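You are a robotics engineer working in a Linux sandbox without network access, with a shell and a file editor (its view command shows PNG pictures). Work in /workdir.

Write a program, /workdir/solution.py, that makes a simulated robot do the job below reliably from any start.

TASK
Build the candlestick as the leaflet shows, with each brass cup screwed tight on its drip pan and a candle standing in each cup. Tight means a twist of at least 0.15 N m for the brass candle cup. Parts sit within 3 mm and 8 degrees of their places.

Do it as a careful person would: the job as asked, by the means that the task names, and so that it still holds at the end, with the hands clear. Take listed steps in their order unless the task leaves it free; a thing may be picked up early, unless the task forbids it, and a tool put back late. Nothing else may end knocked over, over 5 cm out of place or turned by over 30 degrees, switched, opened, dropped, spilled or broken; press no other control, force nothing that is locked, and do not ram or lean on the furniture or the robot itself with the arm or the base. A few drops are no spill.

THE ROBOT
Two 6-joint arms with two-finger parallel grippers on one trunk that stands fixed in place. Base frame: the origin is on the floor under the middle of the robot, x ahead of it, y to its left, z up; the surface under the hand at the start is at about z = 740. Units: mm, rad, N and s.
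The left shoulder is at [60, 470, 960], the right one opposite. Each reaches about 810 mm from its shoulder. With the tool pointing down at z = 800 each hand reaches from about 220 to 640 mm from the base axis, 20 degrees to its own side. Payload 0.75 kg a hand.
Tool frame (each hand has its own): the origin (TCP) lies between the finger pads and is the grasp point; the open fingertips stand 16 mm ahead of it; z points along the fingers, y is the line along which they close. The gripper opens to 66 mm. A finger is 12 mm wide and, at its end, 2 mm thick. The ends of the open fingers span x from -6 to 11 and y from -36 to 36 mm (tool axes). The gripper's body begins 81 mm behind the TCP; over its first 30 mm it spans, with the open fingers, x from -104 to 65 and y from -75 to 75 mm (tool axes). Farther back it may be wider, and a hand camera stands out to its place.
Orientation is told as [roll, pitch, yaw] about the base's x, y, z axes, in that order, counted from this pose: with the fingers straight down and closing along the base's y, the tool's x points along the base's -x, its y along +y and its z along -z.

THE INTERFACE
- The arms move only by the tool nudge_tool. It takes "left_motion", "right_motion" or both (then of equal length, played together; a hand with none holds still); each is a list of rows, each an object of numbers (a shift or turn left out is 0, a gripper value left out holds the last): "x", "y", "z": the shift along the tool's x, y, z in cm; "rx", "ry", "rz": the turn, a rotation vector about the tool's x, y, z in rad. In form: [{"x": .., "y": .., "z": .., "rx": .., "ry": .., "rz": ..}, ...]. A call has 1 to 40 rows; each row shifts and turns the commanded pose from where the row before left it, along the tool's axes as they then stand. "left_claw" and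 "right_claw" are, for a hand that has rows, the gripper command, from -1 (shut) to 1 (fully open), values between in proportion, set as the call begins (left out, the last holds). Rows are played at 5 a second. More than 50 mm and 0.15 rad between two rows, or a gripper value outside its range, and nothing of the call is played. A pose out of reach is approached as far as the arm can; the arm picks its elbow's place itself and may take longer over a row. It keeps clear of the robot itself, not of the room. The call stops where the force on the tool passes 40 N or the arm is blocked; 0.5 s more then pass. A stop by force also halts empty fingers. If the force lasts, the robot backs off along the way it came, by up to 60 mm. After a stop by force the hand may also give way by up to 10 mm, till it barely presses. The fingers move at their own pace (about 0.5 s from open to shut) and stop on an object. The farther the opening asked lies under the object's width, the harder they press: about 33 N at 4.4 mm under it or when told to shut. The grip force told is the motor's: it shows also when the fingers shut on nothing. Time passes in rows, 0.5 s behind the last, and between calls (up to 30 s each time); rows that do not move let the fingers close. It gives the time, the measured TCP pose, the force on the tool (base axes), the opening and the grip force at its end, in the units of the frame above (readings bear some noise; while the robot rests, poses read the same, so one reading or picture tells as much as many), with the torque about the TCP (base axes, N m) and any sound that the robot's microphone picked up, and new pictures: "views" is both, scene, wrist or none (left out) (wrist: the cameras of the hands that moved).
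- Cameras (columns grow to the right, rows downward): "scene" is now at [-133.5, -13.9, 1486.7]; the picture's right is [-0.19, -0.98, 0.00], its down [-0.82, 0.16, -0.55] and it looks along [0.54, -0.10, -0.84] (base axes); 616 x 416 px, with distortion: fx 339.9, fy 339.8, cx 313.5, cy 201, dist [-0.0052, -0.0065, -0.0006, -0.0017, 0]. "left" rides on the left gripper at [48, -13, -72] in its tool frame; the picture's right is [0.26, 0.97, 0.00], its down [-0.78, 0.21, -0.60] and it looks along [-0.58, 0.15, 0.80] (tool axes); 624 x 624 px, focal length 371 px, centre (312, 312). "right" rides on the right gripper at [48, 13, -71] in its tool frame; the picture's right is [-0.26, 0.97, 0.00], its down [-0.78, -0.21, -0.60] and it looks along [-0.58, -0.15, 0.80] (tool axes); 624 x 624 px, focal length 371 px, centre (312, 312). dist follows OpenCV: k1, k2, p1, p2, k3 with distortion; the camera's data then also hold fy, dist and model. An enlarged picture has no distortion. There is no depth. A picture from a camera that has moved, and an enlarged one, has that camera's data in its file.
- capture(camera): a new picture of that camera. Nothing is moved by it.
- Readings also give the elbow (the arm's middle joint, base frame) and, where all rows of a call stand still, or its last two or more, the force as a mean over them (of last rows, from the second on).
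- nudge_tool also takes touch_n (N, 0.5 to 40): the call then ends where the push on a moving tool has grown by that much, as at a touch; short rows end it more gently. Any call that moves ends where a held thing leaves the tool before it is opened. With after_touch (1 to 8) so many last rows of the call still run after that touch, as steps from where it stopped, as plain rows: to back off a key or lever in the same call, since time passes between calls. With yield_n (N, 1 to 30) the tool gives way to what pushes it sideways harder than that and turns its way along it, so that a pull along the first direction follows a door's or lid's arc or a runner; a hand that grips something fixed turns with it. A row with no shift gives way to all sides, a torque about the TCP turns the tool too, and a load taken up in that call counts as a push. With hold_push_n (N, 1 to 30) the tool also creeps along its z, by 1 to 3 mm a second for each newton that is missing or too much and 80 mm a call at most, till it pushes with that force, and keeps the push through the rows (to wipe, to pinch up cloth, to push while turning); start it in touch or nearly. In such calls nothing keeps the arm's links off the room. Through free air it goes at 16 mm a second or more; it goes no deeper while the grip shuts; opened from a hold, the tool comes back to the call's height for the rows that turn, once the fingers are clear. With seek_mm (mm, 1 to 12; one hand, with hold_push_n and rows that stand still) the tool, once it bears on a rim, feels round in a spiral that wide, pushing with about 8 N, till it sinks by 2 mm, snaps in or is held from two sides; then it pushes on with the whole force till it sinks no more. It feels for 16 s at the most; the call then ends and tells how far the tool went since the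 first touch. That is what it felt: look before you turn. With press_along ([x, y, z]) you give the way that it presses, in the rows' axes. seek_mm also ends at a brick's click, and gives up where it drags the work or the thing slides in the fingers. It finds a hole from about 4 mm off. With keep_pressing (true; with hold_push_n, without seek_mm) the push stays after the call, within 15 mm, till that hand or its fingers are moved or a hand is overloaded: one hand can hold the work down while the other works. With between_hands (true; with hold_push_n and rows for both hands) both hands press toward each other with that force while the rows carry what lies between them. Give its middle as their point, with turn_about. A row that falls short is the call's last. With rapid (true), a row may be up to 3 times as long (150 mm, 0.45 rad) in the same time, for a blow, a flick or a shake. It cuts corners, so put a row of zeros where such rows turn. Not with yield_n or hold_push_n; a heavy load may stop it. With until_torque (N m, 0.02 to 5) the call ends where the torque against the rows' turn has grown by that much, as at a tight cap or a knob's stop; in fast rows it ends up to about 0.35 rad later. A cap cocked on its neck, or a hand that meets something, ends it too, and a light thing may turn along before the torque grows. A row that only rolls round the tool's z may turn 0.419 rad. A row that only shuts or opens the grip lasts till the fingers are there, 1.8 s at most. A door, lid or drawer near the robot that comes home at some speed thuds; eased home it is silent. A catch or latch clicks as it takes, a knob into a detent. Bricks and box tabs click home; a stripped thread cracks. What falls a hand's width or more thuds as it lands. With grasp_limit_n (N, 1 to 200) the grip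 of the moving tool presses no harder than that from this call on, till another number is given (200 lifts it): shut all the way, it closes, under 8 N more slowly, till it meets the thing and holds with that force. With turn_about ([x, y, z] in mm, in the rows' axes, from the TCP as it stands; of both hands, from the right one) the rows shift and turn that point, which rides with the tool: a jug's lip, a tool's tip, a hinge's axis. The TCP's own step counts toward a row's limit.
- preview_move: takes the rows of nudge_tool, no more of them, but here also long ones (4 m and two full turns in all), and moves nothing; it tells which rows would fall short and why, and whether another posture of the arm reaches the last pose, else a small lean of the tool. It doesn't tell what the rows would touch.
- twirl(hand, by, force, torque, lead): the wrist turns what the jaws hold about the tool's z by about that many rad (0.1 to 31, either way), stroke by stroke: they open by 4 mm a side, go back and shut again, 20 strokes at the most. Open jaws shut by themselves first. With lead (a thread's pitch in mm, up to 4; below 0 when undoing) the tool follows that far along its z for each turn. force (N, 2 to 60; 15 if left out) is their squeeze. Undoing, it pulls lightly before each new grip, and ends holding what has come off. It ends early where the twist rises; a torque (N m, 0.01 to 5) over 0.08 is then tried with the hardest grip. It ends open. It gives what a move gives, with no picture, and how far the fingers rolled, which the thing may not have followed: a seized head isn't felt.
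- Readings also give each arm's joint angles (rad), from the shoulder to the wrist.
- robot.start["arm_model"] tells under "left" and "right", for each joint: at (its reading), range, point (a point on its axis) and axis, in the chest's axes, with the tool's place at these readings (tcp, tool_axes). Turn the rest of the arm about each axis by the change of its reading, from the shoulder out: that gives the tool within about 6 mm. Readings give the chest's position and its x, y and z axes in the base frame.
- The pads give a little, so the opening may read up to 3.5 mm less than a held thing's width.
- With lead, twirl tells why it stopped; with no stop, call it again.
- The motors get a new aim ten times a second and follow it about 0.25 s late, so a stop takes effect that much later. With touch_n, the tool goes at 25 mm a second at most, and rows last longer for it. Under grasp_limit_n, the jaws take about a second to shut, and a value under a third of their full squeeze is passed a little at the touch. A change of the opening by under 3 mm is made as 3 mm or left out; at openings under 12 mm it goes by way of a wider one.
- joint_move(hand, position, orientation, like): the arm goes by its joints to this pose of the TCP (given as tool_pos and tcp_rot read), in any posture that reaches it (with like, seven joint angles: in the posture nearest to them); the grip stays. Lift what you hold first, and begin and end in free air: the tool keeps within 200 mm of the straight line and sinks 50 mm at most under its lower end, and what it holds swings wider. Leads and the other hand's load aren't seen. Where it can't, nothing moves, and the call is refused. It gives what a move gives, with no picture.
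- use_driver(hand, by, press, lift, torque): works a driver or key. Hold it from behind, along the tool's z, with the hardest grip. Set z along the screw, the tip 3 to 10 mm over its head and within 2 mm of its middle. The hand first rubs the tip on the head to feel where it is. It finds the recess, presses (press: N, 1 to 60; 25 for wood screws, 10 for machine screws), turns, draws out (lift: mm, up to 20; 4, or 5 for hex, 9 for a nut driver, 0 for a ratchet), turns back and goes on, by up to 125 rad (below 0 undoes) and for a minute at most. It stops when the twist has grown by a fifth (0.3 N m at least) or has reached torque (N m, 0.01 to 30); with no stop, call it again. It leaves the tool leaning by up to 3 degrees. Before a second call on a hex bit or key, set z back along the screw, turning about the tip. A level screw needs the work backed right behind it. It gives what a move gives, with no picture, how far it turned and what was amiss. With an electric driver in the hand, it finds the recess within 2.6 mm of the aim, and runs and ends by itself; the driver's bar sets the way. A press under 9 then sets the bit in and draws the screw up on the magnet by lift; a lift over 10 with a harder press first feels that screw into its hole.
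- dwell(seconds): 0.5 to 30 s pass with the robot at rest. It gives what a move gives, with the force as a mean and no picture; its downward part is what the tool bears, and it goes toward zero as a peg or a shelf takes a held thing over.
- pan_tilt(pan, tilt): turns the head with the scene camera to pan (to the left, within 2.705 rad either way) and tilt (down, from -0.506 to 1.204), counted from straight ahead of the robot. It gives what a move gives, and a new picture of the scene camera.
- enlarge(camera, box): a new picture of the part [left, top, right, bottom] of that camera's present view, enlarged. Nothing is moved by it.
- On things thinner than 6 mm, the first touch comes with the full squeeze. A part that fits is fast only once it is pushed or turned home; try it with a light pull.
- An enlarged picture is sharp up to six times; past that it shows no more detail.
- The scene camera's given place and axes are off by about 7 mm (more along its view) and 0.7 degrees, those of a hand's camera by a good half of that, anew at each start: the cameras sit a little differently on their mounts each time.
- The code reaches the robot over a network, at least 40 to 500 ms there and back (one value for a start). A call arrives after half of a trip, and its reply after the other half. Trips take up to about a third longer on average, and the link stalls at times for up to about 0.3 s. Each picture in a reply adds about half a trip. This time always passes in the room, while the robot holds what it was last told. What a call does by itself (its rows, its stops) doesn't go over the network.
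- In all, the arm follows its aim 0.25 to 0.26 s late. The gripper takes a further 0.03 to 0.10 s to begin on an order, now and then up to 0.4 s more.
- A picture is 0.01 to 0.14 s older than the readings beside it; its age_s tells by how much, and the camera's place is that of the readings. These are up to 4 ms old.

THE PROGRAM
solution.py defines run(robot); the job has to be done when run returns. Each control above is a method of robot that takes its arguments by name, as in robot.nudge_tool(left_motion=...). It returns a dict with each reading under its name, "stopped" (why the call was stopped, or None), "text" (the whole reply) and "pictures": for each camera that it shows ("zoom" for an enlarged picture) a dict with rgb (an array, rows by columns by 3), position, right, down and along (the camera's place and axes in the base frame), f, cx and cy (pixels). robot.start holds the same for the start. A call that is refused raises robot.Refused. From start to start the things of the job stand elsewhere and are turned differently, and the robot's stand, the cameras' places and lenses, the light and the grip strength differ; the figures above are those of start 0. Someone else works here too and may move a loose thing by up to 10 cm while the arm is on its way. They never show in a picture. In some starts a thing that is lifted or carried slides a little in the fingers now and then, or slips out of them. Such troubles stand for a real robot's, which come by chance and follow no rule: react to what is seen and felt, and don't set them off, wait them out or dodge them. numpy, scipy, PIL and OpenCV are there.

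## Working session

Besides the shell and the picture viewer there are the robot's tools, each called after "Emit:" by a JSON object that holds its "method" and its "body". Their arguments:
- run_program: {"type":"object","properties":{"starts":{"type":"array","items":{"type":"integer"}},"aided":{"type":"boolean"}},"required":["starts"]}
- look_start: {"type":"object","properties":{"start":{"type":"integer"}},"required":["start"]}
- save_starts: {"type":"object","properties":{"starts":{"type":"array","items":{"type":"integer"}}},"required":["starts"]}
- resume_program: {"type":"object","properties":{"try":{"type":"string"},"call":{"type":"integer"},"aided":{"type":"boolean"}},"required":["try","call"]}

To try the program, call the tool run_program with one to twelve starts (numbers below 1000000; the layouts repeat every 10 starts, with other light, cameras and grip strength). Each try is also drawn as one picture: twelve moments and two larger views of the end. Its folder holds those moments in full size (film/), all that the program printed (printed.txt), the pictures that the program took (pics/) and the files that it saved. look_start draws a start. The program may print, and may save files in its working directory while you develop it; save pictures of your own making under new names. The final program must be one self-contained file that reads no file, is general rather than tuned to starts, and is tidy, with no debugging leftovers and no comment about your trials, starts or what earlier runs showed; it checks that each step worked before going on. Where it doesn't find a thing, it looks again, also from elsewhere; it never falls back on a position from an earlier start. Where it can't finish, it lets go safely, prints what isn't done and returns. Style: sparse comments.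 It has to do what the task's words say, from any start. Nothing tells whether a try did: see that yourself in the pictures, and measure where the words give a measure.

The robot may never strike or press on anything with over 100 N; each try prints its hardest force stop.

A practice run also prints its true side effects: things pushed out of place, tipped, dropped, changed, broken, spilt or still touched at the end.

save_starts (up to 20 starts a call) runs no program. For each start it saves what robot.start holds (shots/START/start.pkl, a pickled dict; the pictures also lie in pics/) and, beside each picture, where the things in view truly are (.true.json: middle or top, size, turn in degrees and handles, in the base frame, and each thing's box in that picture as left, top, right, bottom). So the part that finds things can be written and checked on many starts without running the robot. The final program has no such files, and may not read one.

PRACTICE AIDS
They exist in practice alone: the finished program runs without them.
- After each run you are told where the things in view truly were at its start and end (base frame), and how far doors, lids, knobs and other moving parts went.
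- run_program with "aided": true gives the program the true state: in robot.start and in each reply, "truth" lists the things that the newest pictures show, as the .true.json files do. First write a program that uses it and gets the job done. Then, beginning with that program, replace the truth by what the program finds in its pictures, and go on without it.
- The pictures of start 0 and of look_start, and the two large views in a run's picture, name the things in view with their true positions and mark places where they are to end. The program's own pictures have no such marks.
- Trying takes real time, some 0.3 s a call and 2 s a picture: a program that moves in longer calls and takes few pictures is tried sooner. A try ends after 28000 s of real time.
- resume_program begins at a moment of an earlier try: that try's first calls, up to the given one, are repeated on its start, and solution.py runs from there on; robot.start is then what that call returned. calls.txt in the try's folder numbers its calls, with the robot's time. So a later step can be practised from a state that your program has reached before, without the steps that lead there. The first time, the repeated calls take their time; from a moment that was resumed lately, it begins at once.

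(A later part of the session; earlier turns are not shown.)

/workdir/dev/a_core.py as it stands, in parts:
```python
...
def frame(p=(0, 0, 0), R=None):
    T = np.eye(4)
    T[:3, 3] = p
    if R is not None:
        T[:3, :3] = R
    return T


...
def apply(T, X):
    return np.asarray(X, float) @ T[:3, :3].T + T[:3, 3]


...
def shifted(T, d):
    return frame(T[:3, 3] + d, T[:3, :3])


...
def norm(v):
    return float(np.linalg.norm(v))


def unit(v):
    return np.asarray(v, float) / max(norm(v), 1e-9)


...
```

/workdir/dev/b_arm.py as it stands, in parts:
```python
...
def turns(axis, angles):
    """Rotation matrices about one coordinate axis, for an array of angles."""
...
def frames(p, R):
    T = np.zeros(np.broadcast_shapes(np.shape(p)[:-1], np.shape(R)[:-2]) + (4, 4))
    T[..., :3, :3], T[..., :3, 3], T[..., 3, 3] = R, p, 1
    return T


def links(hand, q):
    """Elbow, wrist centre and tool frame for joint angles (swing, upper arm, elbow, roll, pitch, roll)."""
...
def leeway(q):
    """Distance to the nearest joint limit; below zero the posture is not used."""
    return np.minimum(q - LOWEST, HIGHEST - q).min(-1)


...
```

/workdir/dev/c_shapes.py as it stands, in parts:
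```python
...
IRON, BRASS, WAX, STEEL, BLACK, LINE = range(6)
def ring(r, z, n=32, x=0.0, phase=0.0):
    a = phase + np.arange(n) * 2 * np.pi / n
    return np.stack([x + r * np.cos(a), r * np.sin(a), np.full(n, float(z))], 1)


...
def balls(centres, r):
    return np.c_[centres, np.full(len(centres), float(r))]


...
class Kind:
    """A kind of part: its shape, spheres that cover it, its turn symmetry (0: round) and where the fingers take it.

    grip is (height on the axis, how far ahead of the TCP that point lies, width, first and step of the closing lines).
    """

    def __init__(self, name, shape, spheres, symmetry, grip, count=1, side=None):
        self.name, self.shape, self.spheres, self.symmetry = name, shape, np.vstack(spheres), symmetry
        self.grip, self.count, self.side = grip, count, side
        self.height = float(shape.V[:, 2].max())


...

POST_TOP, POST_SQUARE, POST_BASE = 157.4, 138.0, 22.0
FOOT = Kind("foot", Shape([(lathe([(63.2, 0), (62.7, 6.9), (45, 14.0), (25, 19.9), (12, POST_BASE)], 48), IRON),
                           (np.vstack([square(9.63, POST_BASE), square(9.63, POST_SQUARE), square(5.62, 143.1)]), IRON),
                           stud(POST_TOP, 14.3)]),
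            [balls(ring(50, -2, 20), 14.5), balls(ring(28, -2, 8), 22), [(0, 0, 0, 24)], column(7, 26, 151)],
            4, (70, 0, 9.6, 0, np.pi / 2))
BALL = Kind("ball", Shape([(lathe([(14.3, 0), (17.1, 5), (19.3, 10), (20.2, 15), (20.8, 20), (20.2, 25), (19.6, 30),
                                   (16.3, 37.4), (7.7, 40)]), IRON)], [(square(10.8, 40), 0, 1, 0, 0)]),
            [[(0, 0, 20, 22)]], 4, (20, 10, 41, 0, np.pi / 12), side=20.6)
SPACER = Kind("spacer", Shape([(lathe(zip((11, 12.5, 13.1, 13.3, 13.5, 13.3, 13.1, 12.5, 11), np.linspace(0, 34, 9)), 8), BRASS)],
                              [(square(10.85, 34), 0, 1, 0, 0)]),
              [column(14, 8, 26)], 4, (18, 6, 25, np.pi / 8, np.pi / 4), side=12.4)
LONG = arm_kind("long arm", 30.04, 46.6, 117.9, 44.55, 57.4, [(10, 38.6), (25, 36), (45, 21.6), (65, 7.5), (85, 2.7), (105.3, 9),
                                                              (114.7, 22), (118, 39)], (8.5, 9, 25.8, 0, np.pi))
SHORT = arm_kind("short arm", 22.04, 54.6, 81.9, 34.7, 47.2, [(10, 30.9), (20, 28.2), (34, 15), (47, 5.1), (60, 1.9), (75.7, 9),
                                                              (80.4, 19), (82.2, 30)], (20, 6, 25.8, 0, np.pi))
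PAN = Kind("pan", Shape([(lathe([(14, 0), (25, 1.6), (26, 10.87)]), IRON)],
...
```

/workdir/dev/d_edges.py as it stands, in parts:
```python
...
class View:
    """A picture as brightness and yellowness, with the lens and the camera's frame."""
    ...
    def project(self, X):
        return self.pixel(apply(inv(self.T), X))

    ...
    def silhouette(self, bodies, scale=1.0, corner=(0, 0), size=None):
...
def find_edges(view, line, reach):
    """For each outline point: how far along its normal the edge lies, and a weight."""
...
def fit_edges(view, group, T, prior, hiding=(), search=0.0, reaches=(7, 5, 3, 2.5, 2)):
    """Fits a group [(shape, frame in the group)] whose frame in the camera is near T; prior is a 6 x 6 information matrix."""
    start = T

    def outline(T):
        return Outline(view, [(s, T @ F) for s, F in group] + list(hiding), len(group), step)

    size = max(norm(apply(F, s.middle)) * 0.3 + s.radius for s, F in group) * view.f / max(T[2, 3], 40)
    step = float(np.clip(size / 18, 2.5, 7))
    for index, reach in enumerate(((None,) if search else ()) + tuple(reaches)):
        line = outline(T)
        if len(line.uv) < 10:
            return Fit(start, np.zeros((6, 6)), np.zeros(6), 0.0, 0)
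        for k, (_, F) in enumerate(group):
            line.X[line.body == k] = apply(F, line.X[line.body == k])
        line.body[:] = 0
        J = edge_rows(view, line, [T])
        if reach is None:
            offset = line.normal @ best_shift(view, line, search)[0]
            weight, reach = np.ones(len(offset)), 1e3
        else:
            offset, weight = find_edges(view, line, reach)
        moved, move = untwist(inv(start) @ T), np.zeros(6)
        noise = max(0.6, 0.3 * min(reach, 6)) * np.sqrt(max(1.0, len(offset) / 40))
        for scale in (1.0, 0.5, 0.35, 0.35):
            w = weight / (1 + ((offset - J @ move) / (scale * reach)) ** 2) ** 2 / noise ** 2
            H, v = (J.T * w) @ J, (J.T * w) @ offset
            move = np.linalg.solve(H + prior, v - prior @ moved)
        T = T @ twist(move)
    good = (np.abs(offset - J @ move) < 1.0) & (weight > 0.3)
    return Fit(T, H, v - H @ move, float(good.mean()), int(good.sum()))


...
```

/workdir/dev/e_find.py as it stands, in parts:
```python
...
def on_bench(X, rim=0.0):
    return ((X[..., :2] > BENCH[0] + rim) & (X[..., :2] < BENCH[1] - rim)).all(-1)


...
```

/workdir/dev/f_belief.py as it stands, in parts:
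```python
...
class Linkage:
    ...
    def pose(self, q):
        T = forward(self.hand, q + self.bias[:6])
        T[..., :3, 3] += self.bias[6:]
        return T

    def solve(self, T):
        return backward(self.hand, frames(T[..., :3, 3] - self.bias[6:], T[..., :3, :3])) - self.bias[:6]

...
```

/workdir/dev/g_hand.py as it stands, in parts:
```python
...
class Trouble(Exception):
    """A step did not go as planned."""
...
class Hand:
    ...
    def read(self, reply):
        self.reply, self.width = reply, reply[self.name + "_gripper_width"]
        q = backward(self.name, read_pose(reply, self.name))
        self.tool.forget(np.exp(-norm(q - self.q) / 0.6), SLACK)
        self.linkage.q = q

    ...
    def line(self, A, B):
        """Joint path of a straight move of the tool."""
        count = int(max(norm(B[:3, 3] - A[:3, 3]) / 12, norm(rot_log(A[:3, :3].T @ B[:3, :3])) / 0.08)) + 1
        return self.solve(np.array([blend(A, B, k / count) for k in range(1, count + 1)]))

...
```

```bash
cd /workdir && python3 - <<'E'
s=open('dev/d_edges.py').read()
s=s.replace('''    step = float(np.clip(size / 18, 2.5, 7))
''','''    step = float(np.clip(size / 18, 2.5, 7))
    grain = float(np.clip(0.35 * view.f / norm(T[:3, 3]), 1, 1.7)) if group[0][0].stuff != BLACK else 1.0
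''')
s=s.replace('''            offset, weight = find_edges(view, line, reach)
''','''            reach *= grain
            offset, weight = find_edges(view, line, reach)
''')
s=s.replace("good = (np.abs(offset - J @ move) < 1.0)","good = (np.abs(offset - J @ move) < grain)")
open('dev/d_edges.py','w').write(s)
s=open('dev/c_shapes.py').read()
s=s.replace("width, first and step of the closing lines).","width, turns of the closing line in degrees).")
s=s.replace("4, (70, 0, 9.6, 0, np.pi / 2))","4, (70, 0, 9.6, range(0, 360, 90)))").replace("(20, 10, 41, 0, np.pi / 12)","(20, 10, 41, ROUND)")
s=s.replace("(18, 6, 25, np.pi / 8, np.pi / 4)","(18, 6, 25, np.arange(22.5, 360, 45))").replace("(8.5, 9, 25.8, 0, np.pi)","(8.5, 9, 25.8, (0, 180))")
s=s.replace("(20, 6, 25.8, 0, np.pi)","(24, 8, 25.8, ROUND)").replace("0, np.pi / 12)","ROUND)")
s=s.replace("POST_TOP, POST_SQUARE","ROUND = range(0, 360, 15)\nPOST_TOP, POST_SQUARE",1)
open('dev/c_shapes.py','w').write(s)
E
cat > dev/h_plan.py <<'E'

# ---------------------------------------------------------------- room around the gripper

# Boxes in the tool frame: x from, x to, half width (for the fingers: beyond their inner face), z from, z to.
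FINGERS = np.array([(-8.5, 7, 5.5, 6, 16), (-12.5, 9.5, 10.5, -6, 6), (-18, 13, 17, -22, -6), (-24, 17, 25, -40, -22),
                    (-31, 21, 32, -80, -40)])
BODY = np.array([(-33, 30, 76, -106, -78), (-108, -30, 28, -140, -95), (26, 64, 30, -100, -64), (-42, 42, 42, -245, -100)])
PLATFORM_FRONT, PLATFORM_TOP = 160.0, 845.0
NOTHING = np.zeros((0, 4))


def box_gap(G, boxes, spheres):
    """For each tool frame, the least distance between the boxes and the spheres."""
    low, high = G[:, :3, 3].min(0) - (260, 260, 90), G[:, :3, 3].max(0) + (260, 260, 300)
    spheres = spheres[((spheres[:, :3] > low) & (spheres[:, :3] < high)).all(1)].astype(np.float32)
    if not len(spheres):
        return np.full(len(G), 99.0)
    G = G.astype(np.float32)
    x, y, z = (G[:, :3, :3].transpose(0, 2, 1) @ (spheres[:, :3].T - G[:, :3, 3:])).transpose(1, 0, 2)
    y, least = np.abs(y), np.float32(1e6)
    for x0, x1, half, z0, z1 in boxes.astype(np.float32):
        least = np.minimum(least, (x - np.clip(x, x0, x1)) ** 2 + np.maximum(y - half, 0) ** 2 + (z - np.clip(z, z0, z1)) ** 2)
    return (np.sqrt(least) - spheres[:, 3]).min(1).astype(float)


def room(hand, q, opening, spheres, between=NOTHING, load=NOTHING):
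    """Least clearance at each posture; `between` may lie between the fingers, `load` rides in the tool frame."""
    G = hand.pose(q)
    boxes = np.vstack([FINGERS + (0, 0, opening / 2, 0, 0), BODY])
    corners = np.array([(x, s * b[2], z, 1) for b in boxes[2:] for x in b[:2] for s in (1, -1) for z in b[3:]])
    X = G[:, :3] @ corners.T
    gaps = [box_gap(G, boxes, spheres), box_gap(G, BODY, between), 1.5 * (X[:, 2].min(1) - TABLE),
            np.maximum(X[:, 0] - PLATFORM_FRONT, X[:, 2] - PLATFORM_TOP).min(1)]
    elbow, wrist, _ = links(hand.name, q + hand.linkage.bias[:6])
    tall = np.vstack([spheres, between])
    tall = tall[tall[:, 2] + tall[:, 3] > min(wrist[:, 2].min(), elbow[:, 2].min()) - 80]
    if len(tall):
        along, offset = (elbow - wrist)[:, None] / FORE, tall[:, :3] - wrist[:, None]
        offset = offset - along * np.clip((offset * along).sum(2, keepdims=True), 0, FORE)
        gaps.append((np.linalg.norm(offset, axis=2) - tall[:, 3] - 45).min(1))
    if len(load):
        for_each = [np.c_[apply(T, load[:, :3]), load[:, 3]] for T in G]
        gaps.append([min(gap(L, spheres[np.abs(spheres[:, :3] - L[0, :3]).max(1) < 190]), (L[:, 2] - L[:, 3]).min() - TABLE + 8) for L in for_each])
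    return np.min(gaps, 0)


def raised(hand, T, level):
    """The tool frame lifted to that height, and drawn in where the arm is too short."""
    T = shifted(T, UP * max(level - T[2, 3], 0))
    w = T[:3, 3] - WRIST * T[:3, 2] - SHOULDER[hand.name]
    excess = norm(w[:2]) - np.sqrt(max(592 ** 2 - w[2] ** 2, 1e4))
    return shifted(T, -max(excess, 0) * unit(w * (1, 1, 0))) if T[2, 3] <= level + 1 else T


def route(hand, goal, opening, spheres, load=NOTHING):
    """The lowest joint path to the goal that keeps clear of the spheres."""
    start, end, best = hand.T, hand.solve(goal), (-1e9, None)
    for level in (0, 835, 865, 900, 940, 990, 1050, 1110):
        if 0 < level < min(start[2, 3], goal[2, 3]) + 5:
            continue
        up = hand.line(start, raised(hand, start, level)) if level else [hand.q]
        down = hand.line(goal, raised(hand, goal, level))[::-1] if level else [end]
        path = np.vstack([hand.q, up, np.linspace(up[-1], down[0], int(np.abs(up[-1] - down[0]).max() / 0.035) + 2), down, end])
        X = hand.pose(path)[:, :3, 3]
        gaps = room(hand, path, opening, spheres, load=load)
        needed = np.minimum.reduce([np.full(len(X), 20.0), gaps[0] - 2 + 0.25 * np.linalg.norm(X - X[0], axis=1),
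                                    gaps[-1] - 2 + 0.25 * np.linalg.norm(X - X[-1], axis=1)])
        spare = min((gaps - needed).min(), 200 * (leeway(path).min() - min(leeway(path[[0, -1]]).min(), 0) + 0.06))
        if spare >= 0:
            return path
        best = max(best, (spare, path), key=lambda b: b[0])
    if best[0] < -9:
        raise Trouble("no free way for the %s hand" % hand.name)
    return best[1]


class Ground:
    """Where the table is bare, and spheres over whatever else stands on it, from the scene camera's view."""
    STEP = 14.0

    def __init__(self, view, colours, bodies):
        covered = view.silhouette(bodies)
        bare = cv2.morphologyEx(colours.bare.astype(np.uint8), cv2.MORPH_OPEN, np.ones((3, 3), np.uint8))
        _, labels, sizes, _ = cv2.connectedComponentsWithStats(bare, connectivity=4)
        self.top = np.zeros_like(bare)
        cv2.fillConvexPoly(self.top, cv2.convexHull(cv2.findNonZero(np.uint8(labels == 1 + sizes[1:, 4].argmax()))), 1)
        bright = colours.light > 1.24
        near = cv2.dilate(covered, np.ones((7, 7), np.uint8)) | cv2.dilate(covered, np.ones((19, 19), np.uint8)) & ~(colours.coloured | bright)
        inner = cv2.erode(self.top, np.ones((13, 13), np.uint8)) > 0
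        clutter = (near == 0) & (bare == 0) & (inner | bright | colours.coloured & (colours.light > 0.6))
        clutter = cv2.morphologyEx(np.uint8(clutter), cv2.MORPH_OPEN, np.ones((5, 5), np.uint8))
        self.clutter = cv2.morphologyEx(clutter, cv2.MORPH_CLOSE, np.ones((9, 9), np.uint8))
        self.bright = cv2.morphologyEx(np.uint8(bright & (clutter > 0)), cv2.MORPH_CLOSE, np.ones((45, 45), np.uint8))
        self.view = View(self.top[..., None], view.f, *view.c, view.T)
        self.cells = np.stack(np.meshgrid(*[np.arange(a, b, self.STEP) for a, b in BENCH.T], [TABLE], indexing="ij"), -1)[:, :, 0]
        self.refresh(view.T)

    def marked(self, mask, X):
        uv = np.clip(np.round(self.view.project(X)).astype(int), 0, (self.view.w - 1, self.view.h - 1))
        return mask[uv[..., 1], uv[..., 0]] > 0

    def refresh(self, camera):
        self.view.T = camera
        above = self.cells[:, :, None] + UP * np.array([2, 8, 14, 21, 28, 35])[:, None]
        height = 7 * np.cumprod(self.marked(self.clutter, above), 2).sum(2)
        tall = self.marked(self.bright, above).all(2) & (self.cells[..., 0] > 640) & self.marked(self.top, self.cells - (25, 0, 0))
        fronts = (tall & (np.cumsum(tall, 0) == 1))[:, ::2]
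        low = self.cells[height > 0] + UP * (height[height > 0, None] - 7)
        high = [self.cells[:, ::2][fronts] + (26, 0, z) for z in range(20, 330, 36)]
        self.spheres = np.vstack([balls(low, 7), balls(np.vstack(high), 30)])

    def carries(self, X, radius):
        rim = X[..., None, :] * (1, 1, 0) + ring(radius, TABLE, 12)
        return (self.marked(self.top, rim) & on_bench(rim)).all(-1)


# ---------------------------------------------------------------- grasps

class Grasps:
    """Tool frames in the part's own frame; grasps of one family differ only by a turn that leaves the part the same."""

    def __init__(self, kind, rest=UPRIGHT):
        height, ahead, self.width, lines = kind.grip
        leans, heights = (0, 10, 20, 28, 36, 44, 50, 56), (height,)
        if kind is FOOT:
            leans, heights = (20, 28, 36, 44, 50), (60, 75, 90)
        if rest == LYING:
            leans, ahead = (44, 50, 56, 62, 75, 90, 105, 120), max(ahead, 19.8 - kind.side)
        self.opening = min(self.width + 17, 66) if kind is not FOOT else 36
        table = np.array([(yaw, s * lean, z) for z in heights for lean in leans for s in ((1, -1) if lean else (1,)) for yaw in lines], float)
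        R = turns(2, np.radians(table[:, 0])) @ turns(1, np.radians(table[:, 1])) @ DOWNWARD
        G = frames(UP * table[:, 2:] - ahead * R[..., 2], R)
        clear = box_gap(G, BODY, kind.spheres) > 5
        self.G, self.table = G[clear], table[clear]

    def families(self, symmetry):
        keys = np.c_[self.table[:, 0] % (360 / symmetry) if symmetry else 0 * self.table[:, 0], self.table[:, 1:]]
        return np.unique(keys, axis=0, return_inverse=True)[1].ravel()


def rate(hand, G, opening, spheres, hover, between=NOTHING, wanted=True, most_tilt=1.1):
    """Cost of working at each tool frame, coming from `hover` away; infinite where it can't be done."""
    cost = np.full(len(G), np.inf)
    tilt = np.arccos(np.clip(-G[:, 2, 2], -1, 1))
    index = np.flatnonzero(wanted & (tilt < most_tilt) & (np.abs(G[:, 2, 1]) < 0.2))
    G, tilt = G[index], tilt[index]
    q, above = hand.solve(G), hand.solve(frames(G[:, :3, 3] + np.broadcast_to(hover, (len(cost), 3))[index], G[:, :3, :3]))
    spare = np.minimum(leeway(q), leeway(above))
    ok = (spare > 0) & (np.abs(q - above).max(1) < 0.8)
    if ok.any():
        gaps = room(hand, np.vstack([q[ok], above[ok]]), opening, spheres, between).reshape(2, -1).min(0)
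        glance = np.arccos(np.clip(0.58 * G[ok, 2, 0] - 0.8 * G[ok, 2, 2], -1, 1))
        cost[index[ok]] = np.where(gaps > 2.5, (tilt[ok] / 0.7) ** 2 + 2 * np.maximum(glance - 0.65, 0) ** 2 + 0.04 / (spare[ok] + 0.03)
                                   + (9 / np.maximum(gaps, 2.5)) ** 1.5, np.inf)
    return cost


def best_pair(first, second, families):
    total = first[:, None] + np.where(families[:, None] == families, second, np.inf)
    i, j = np.unravel_index(total.argmin(), total.shape)
    return total[i, j], i, j
E
```

```text
(no output)
```

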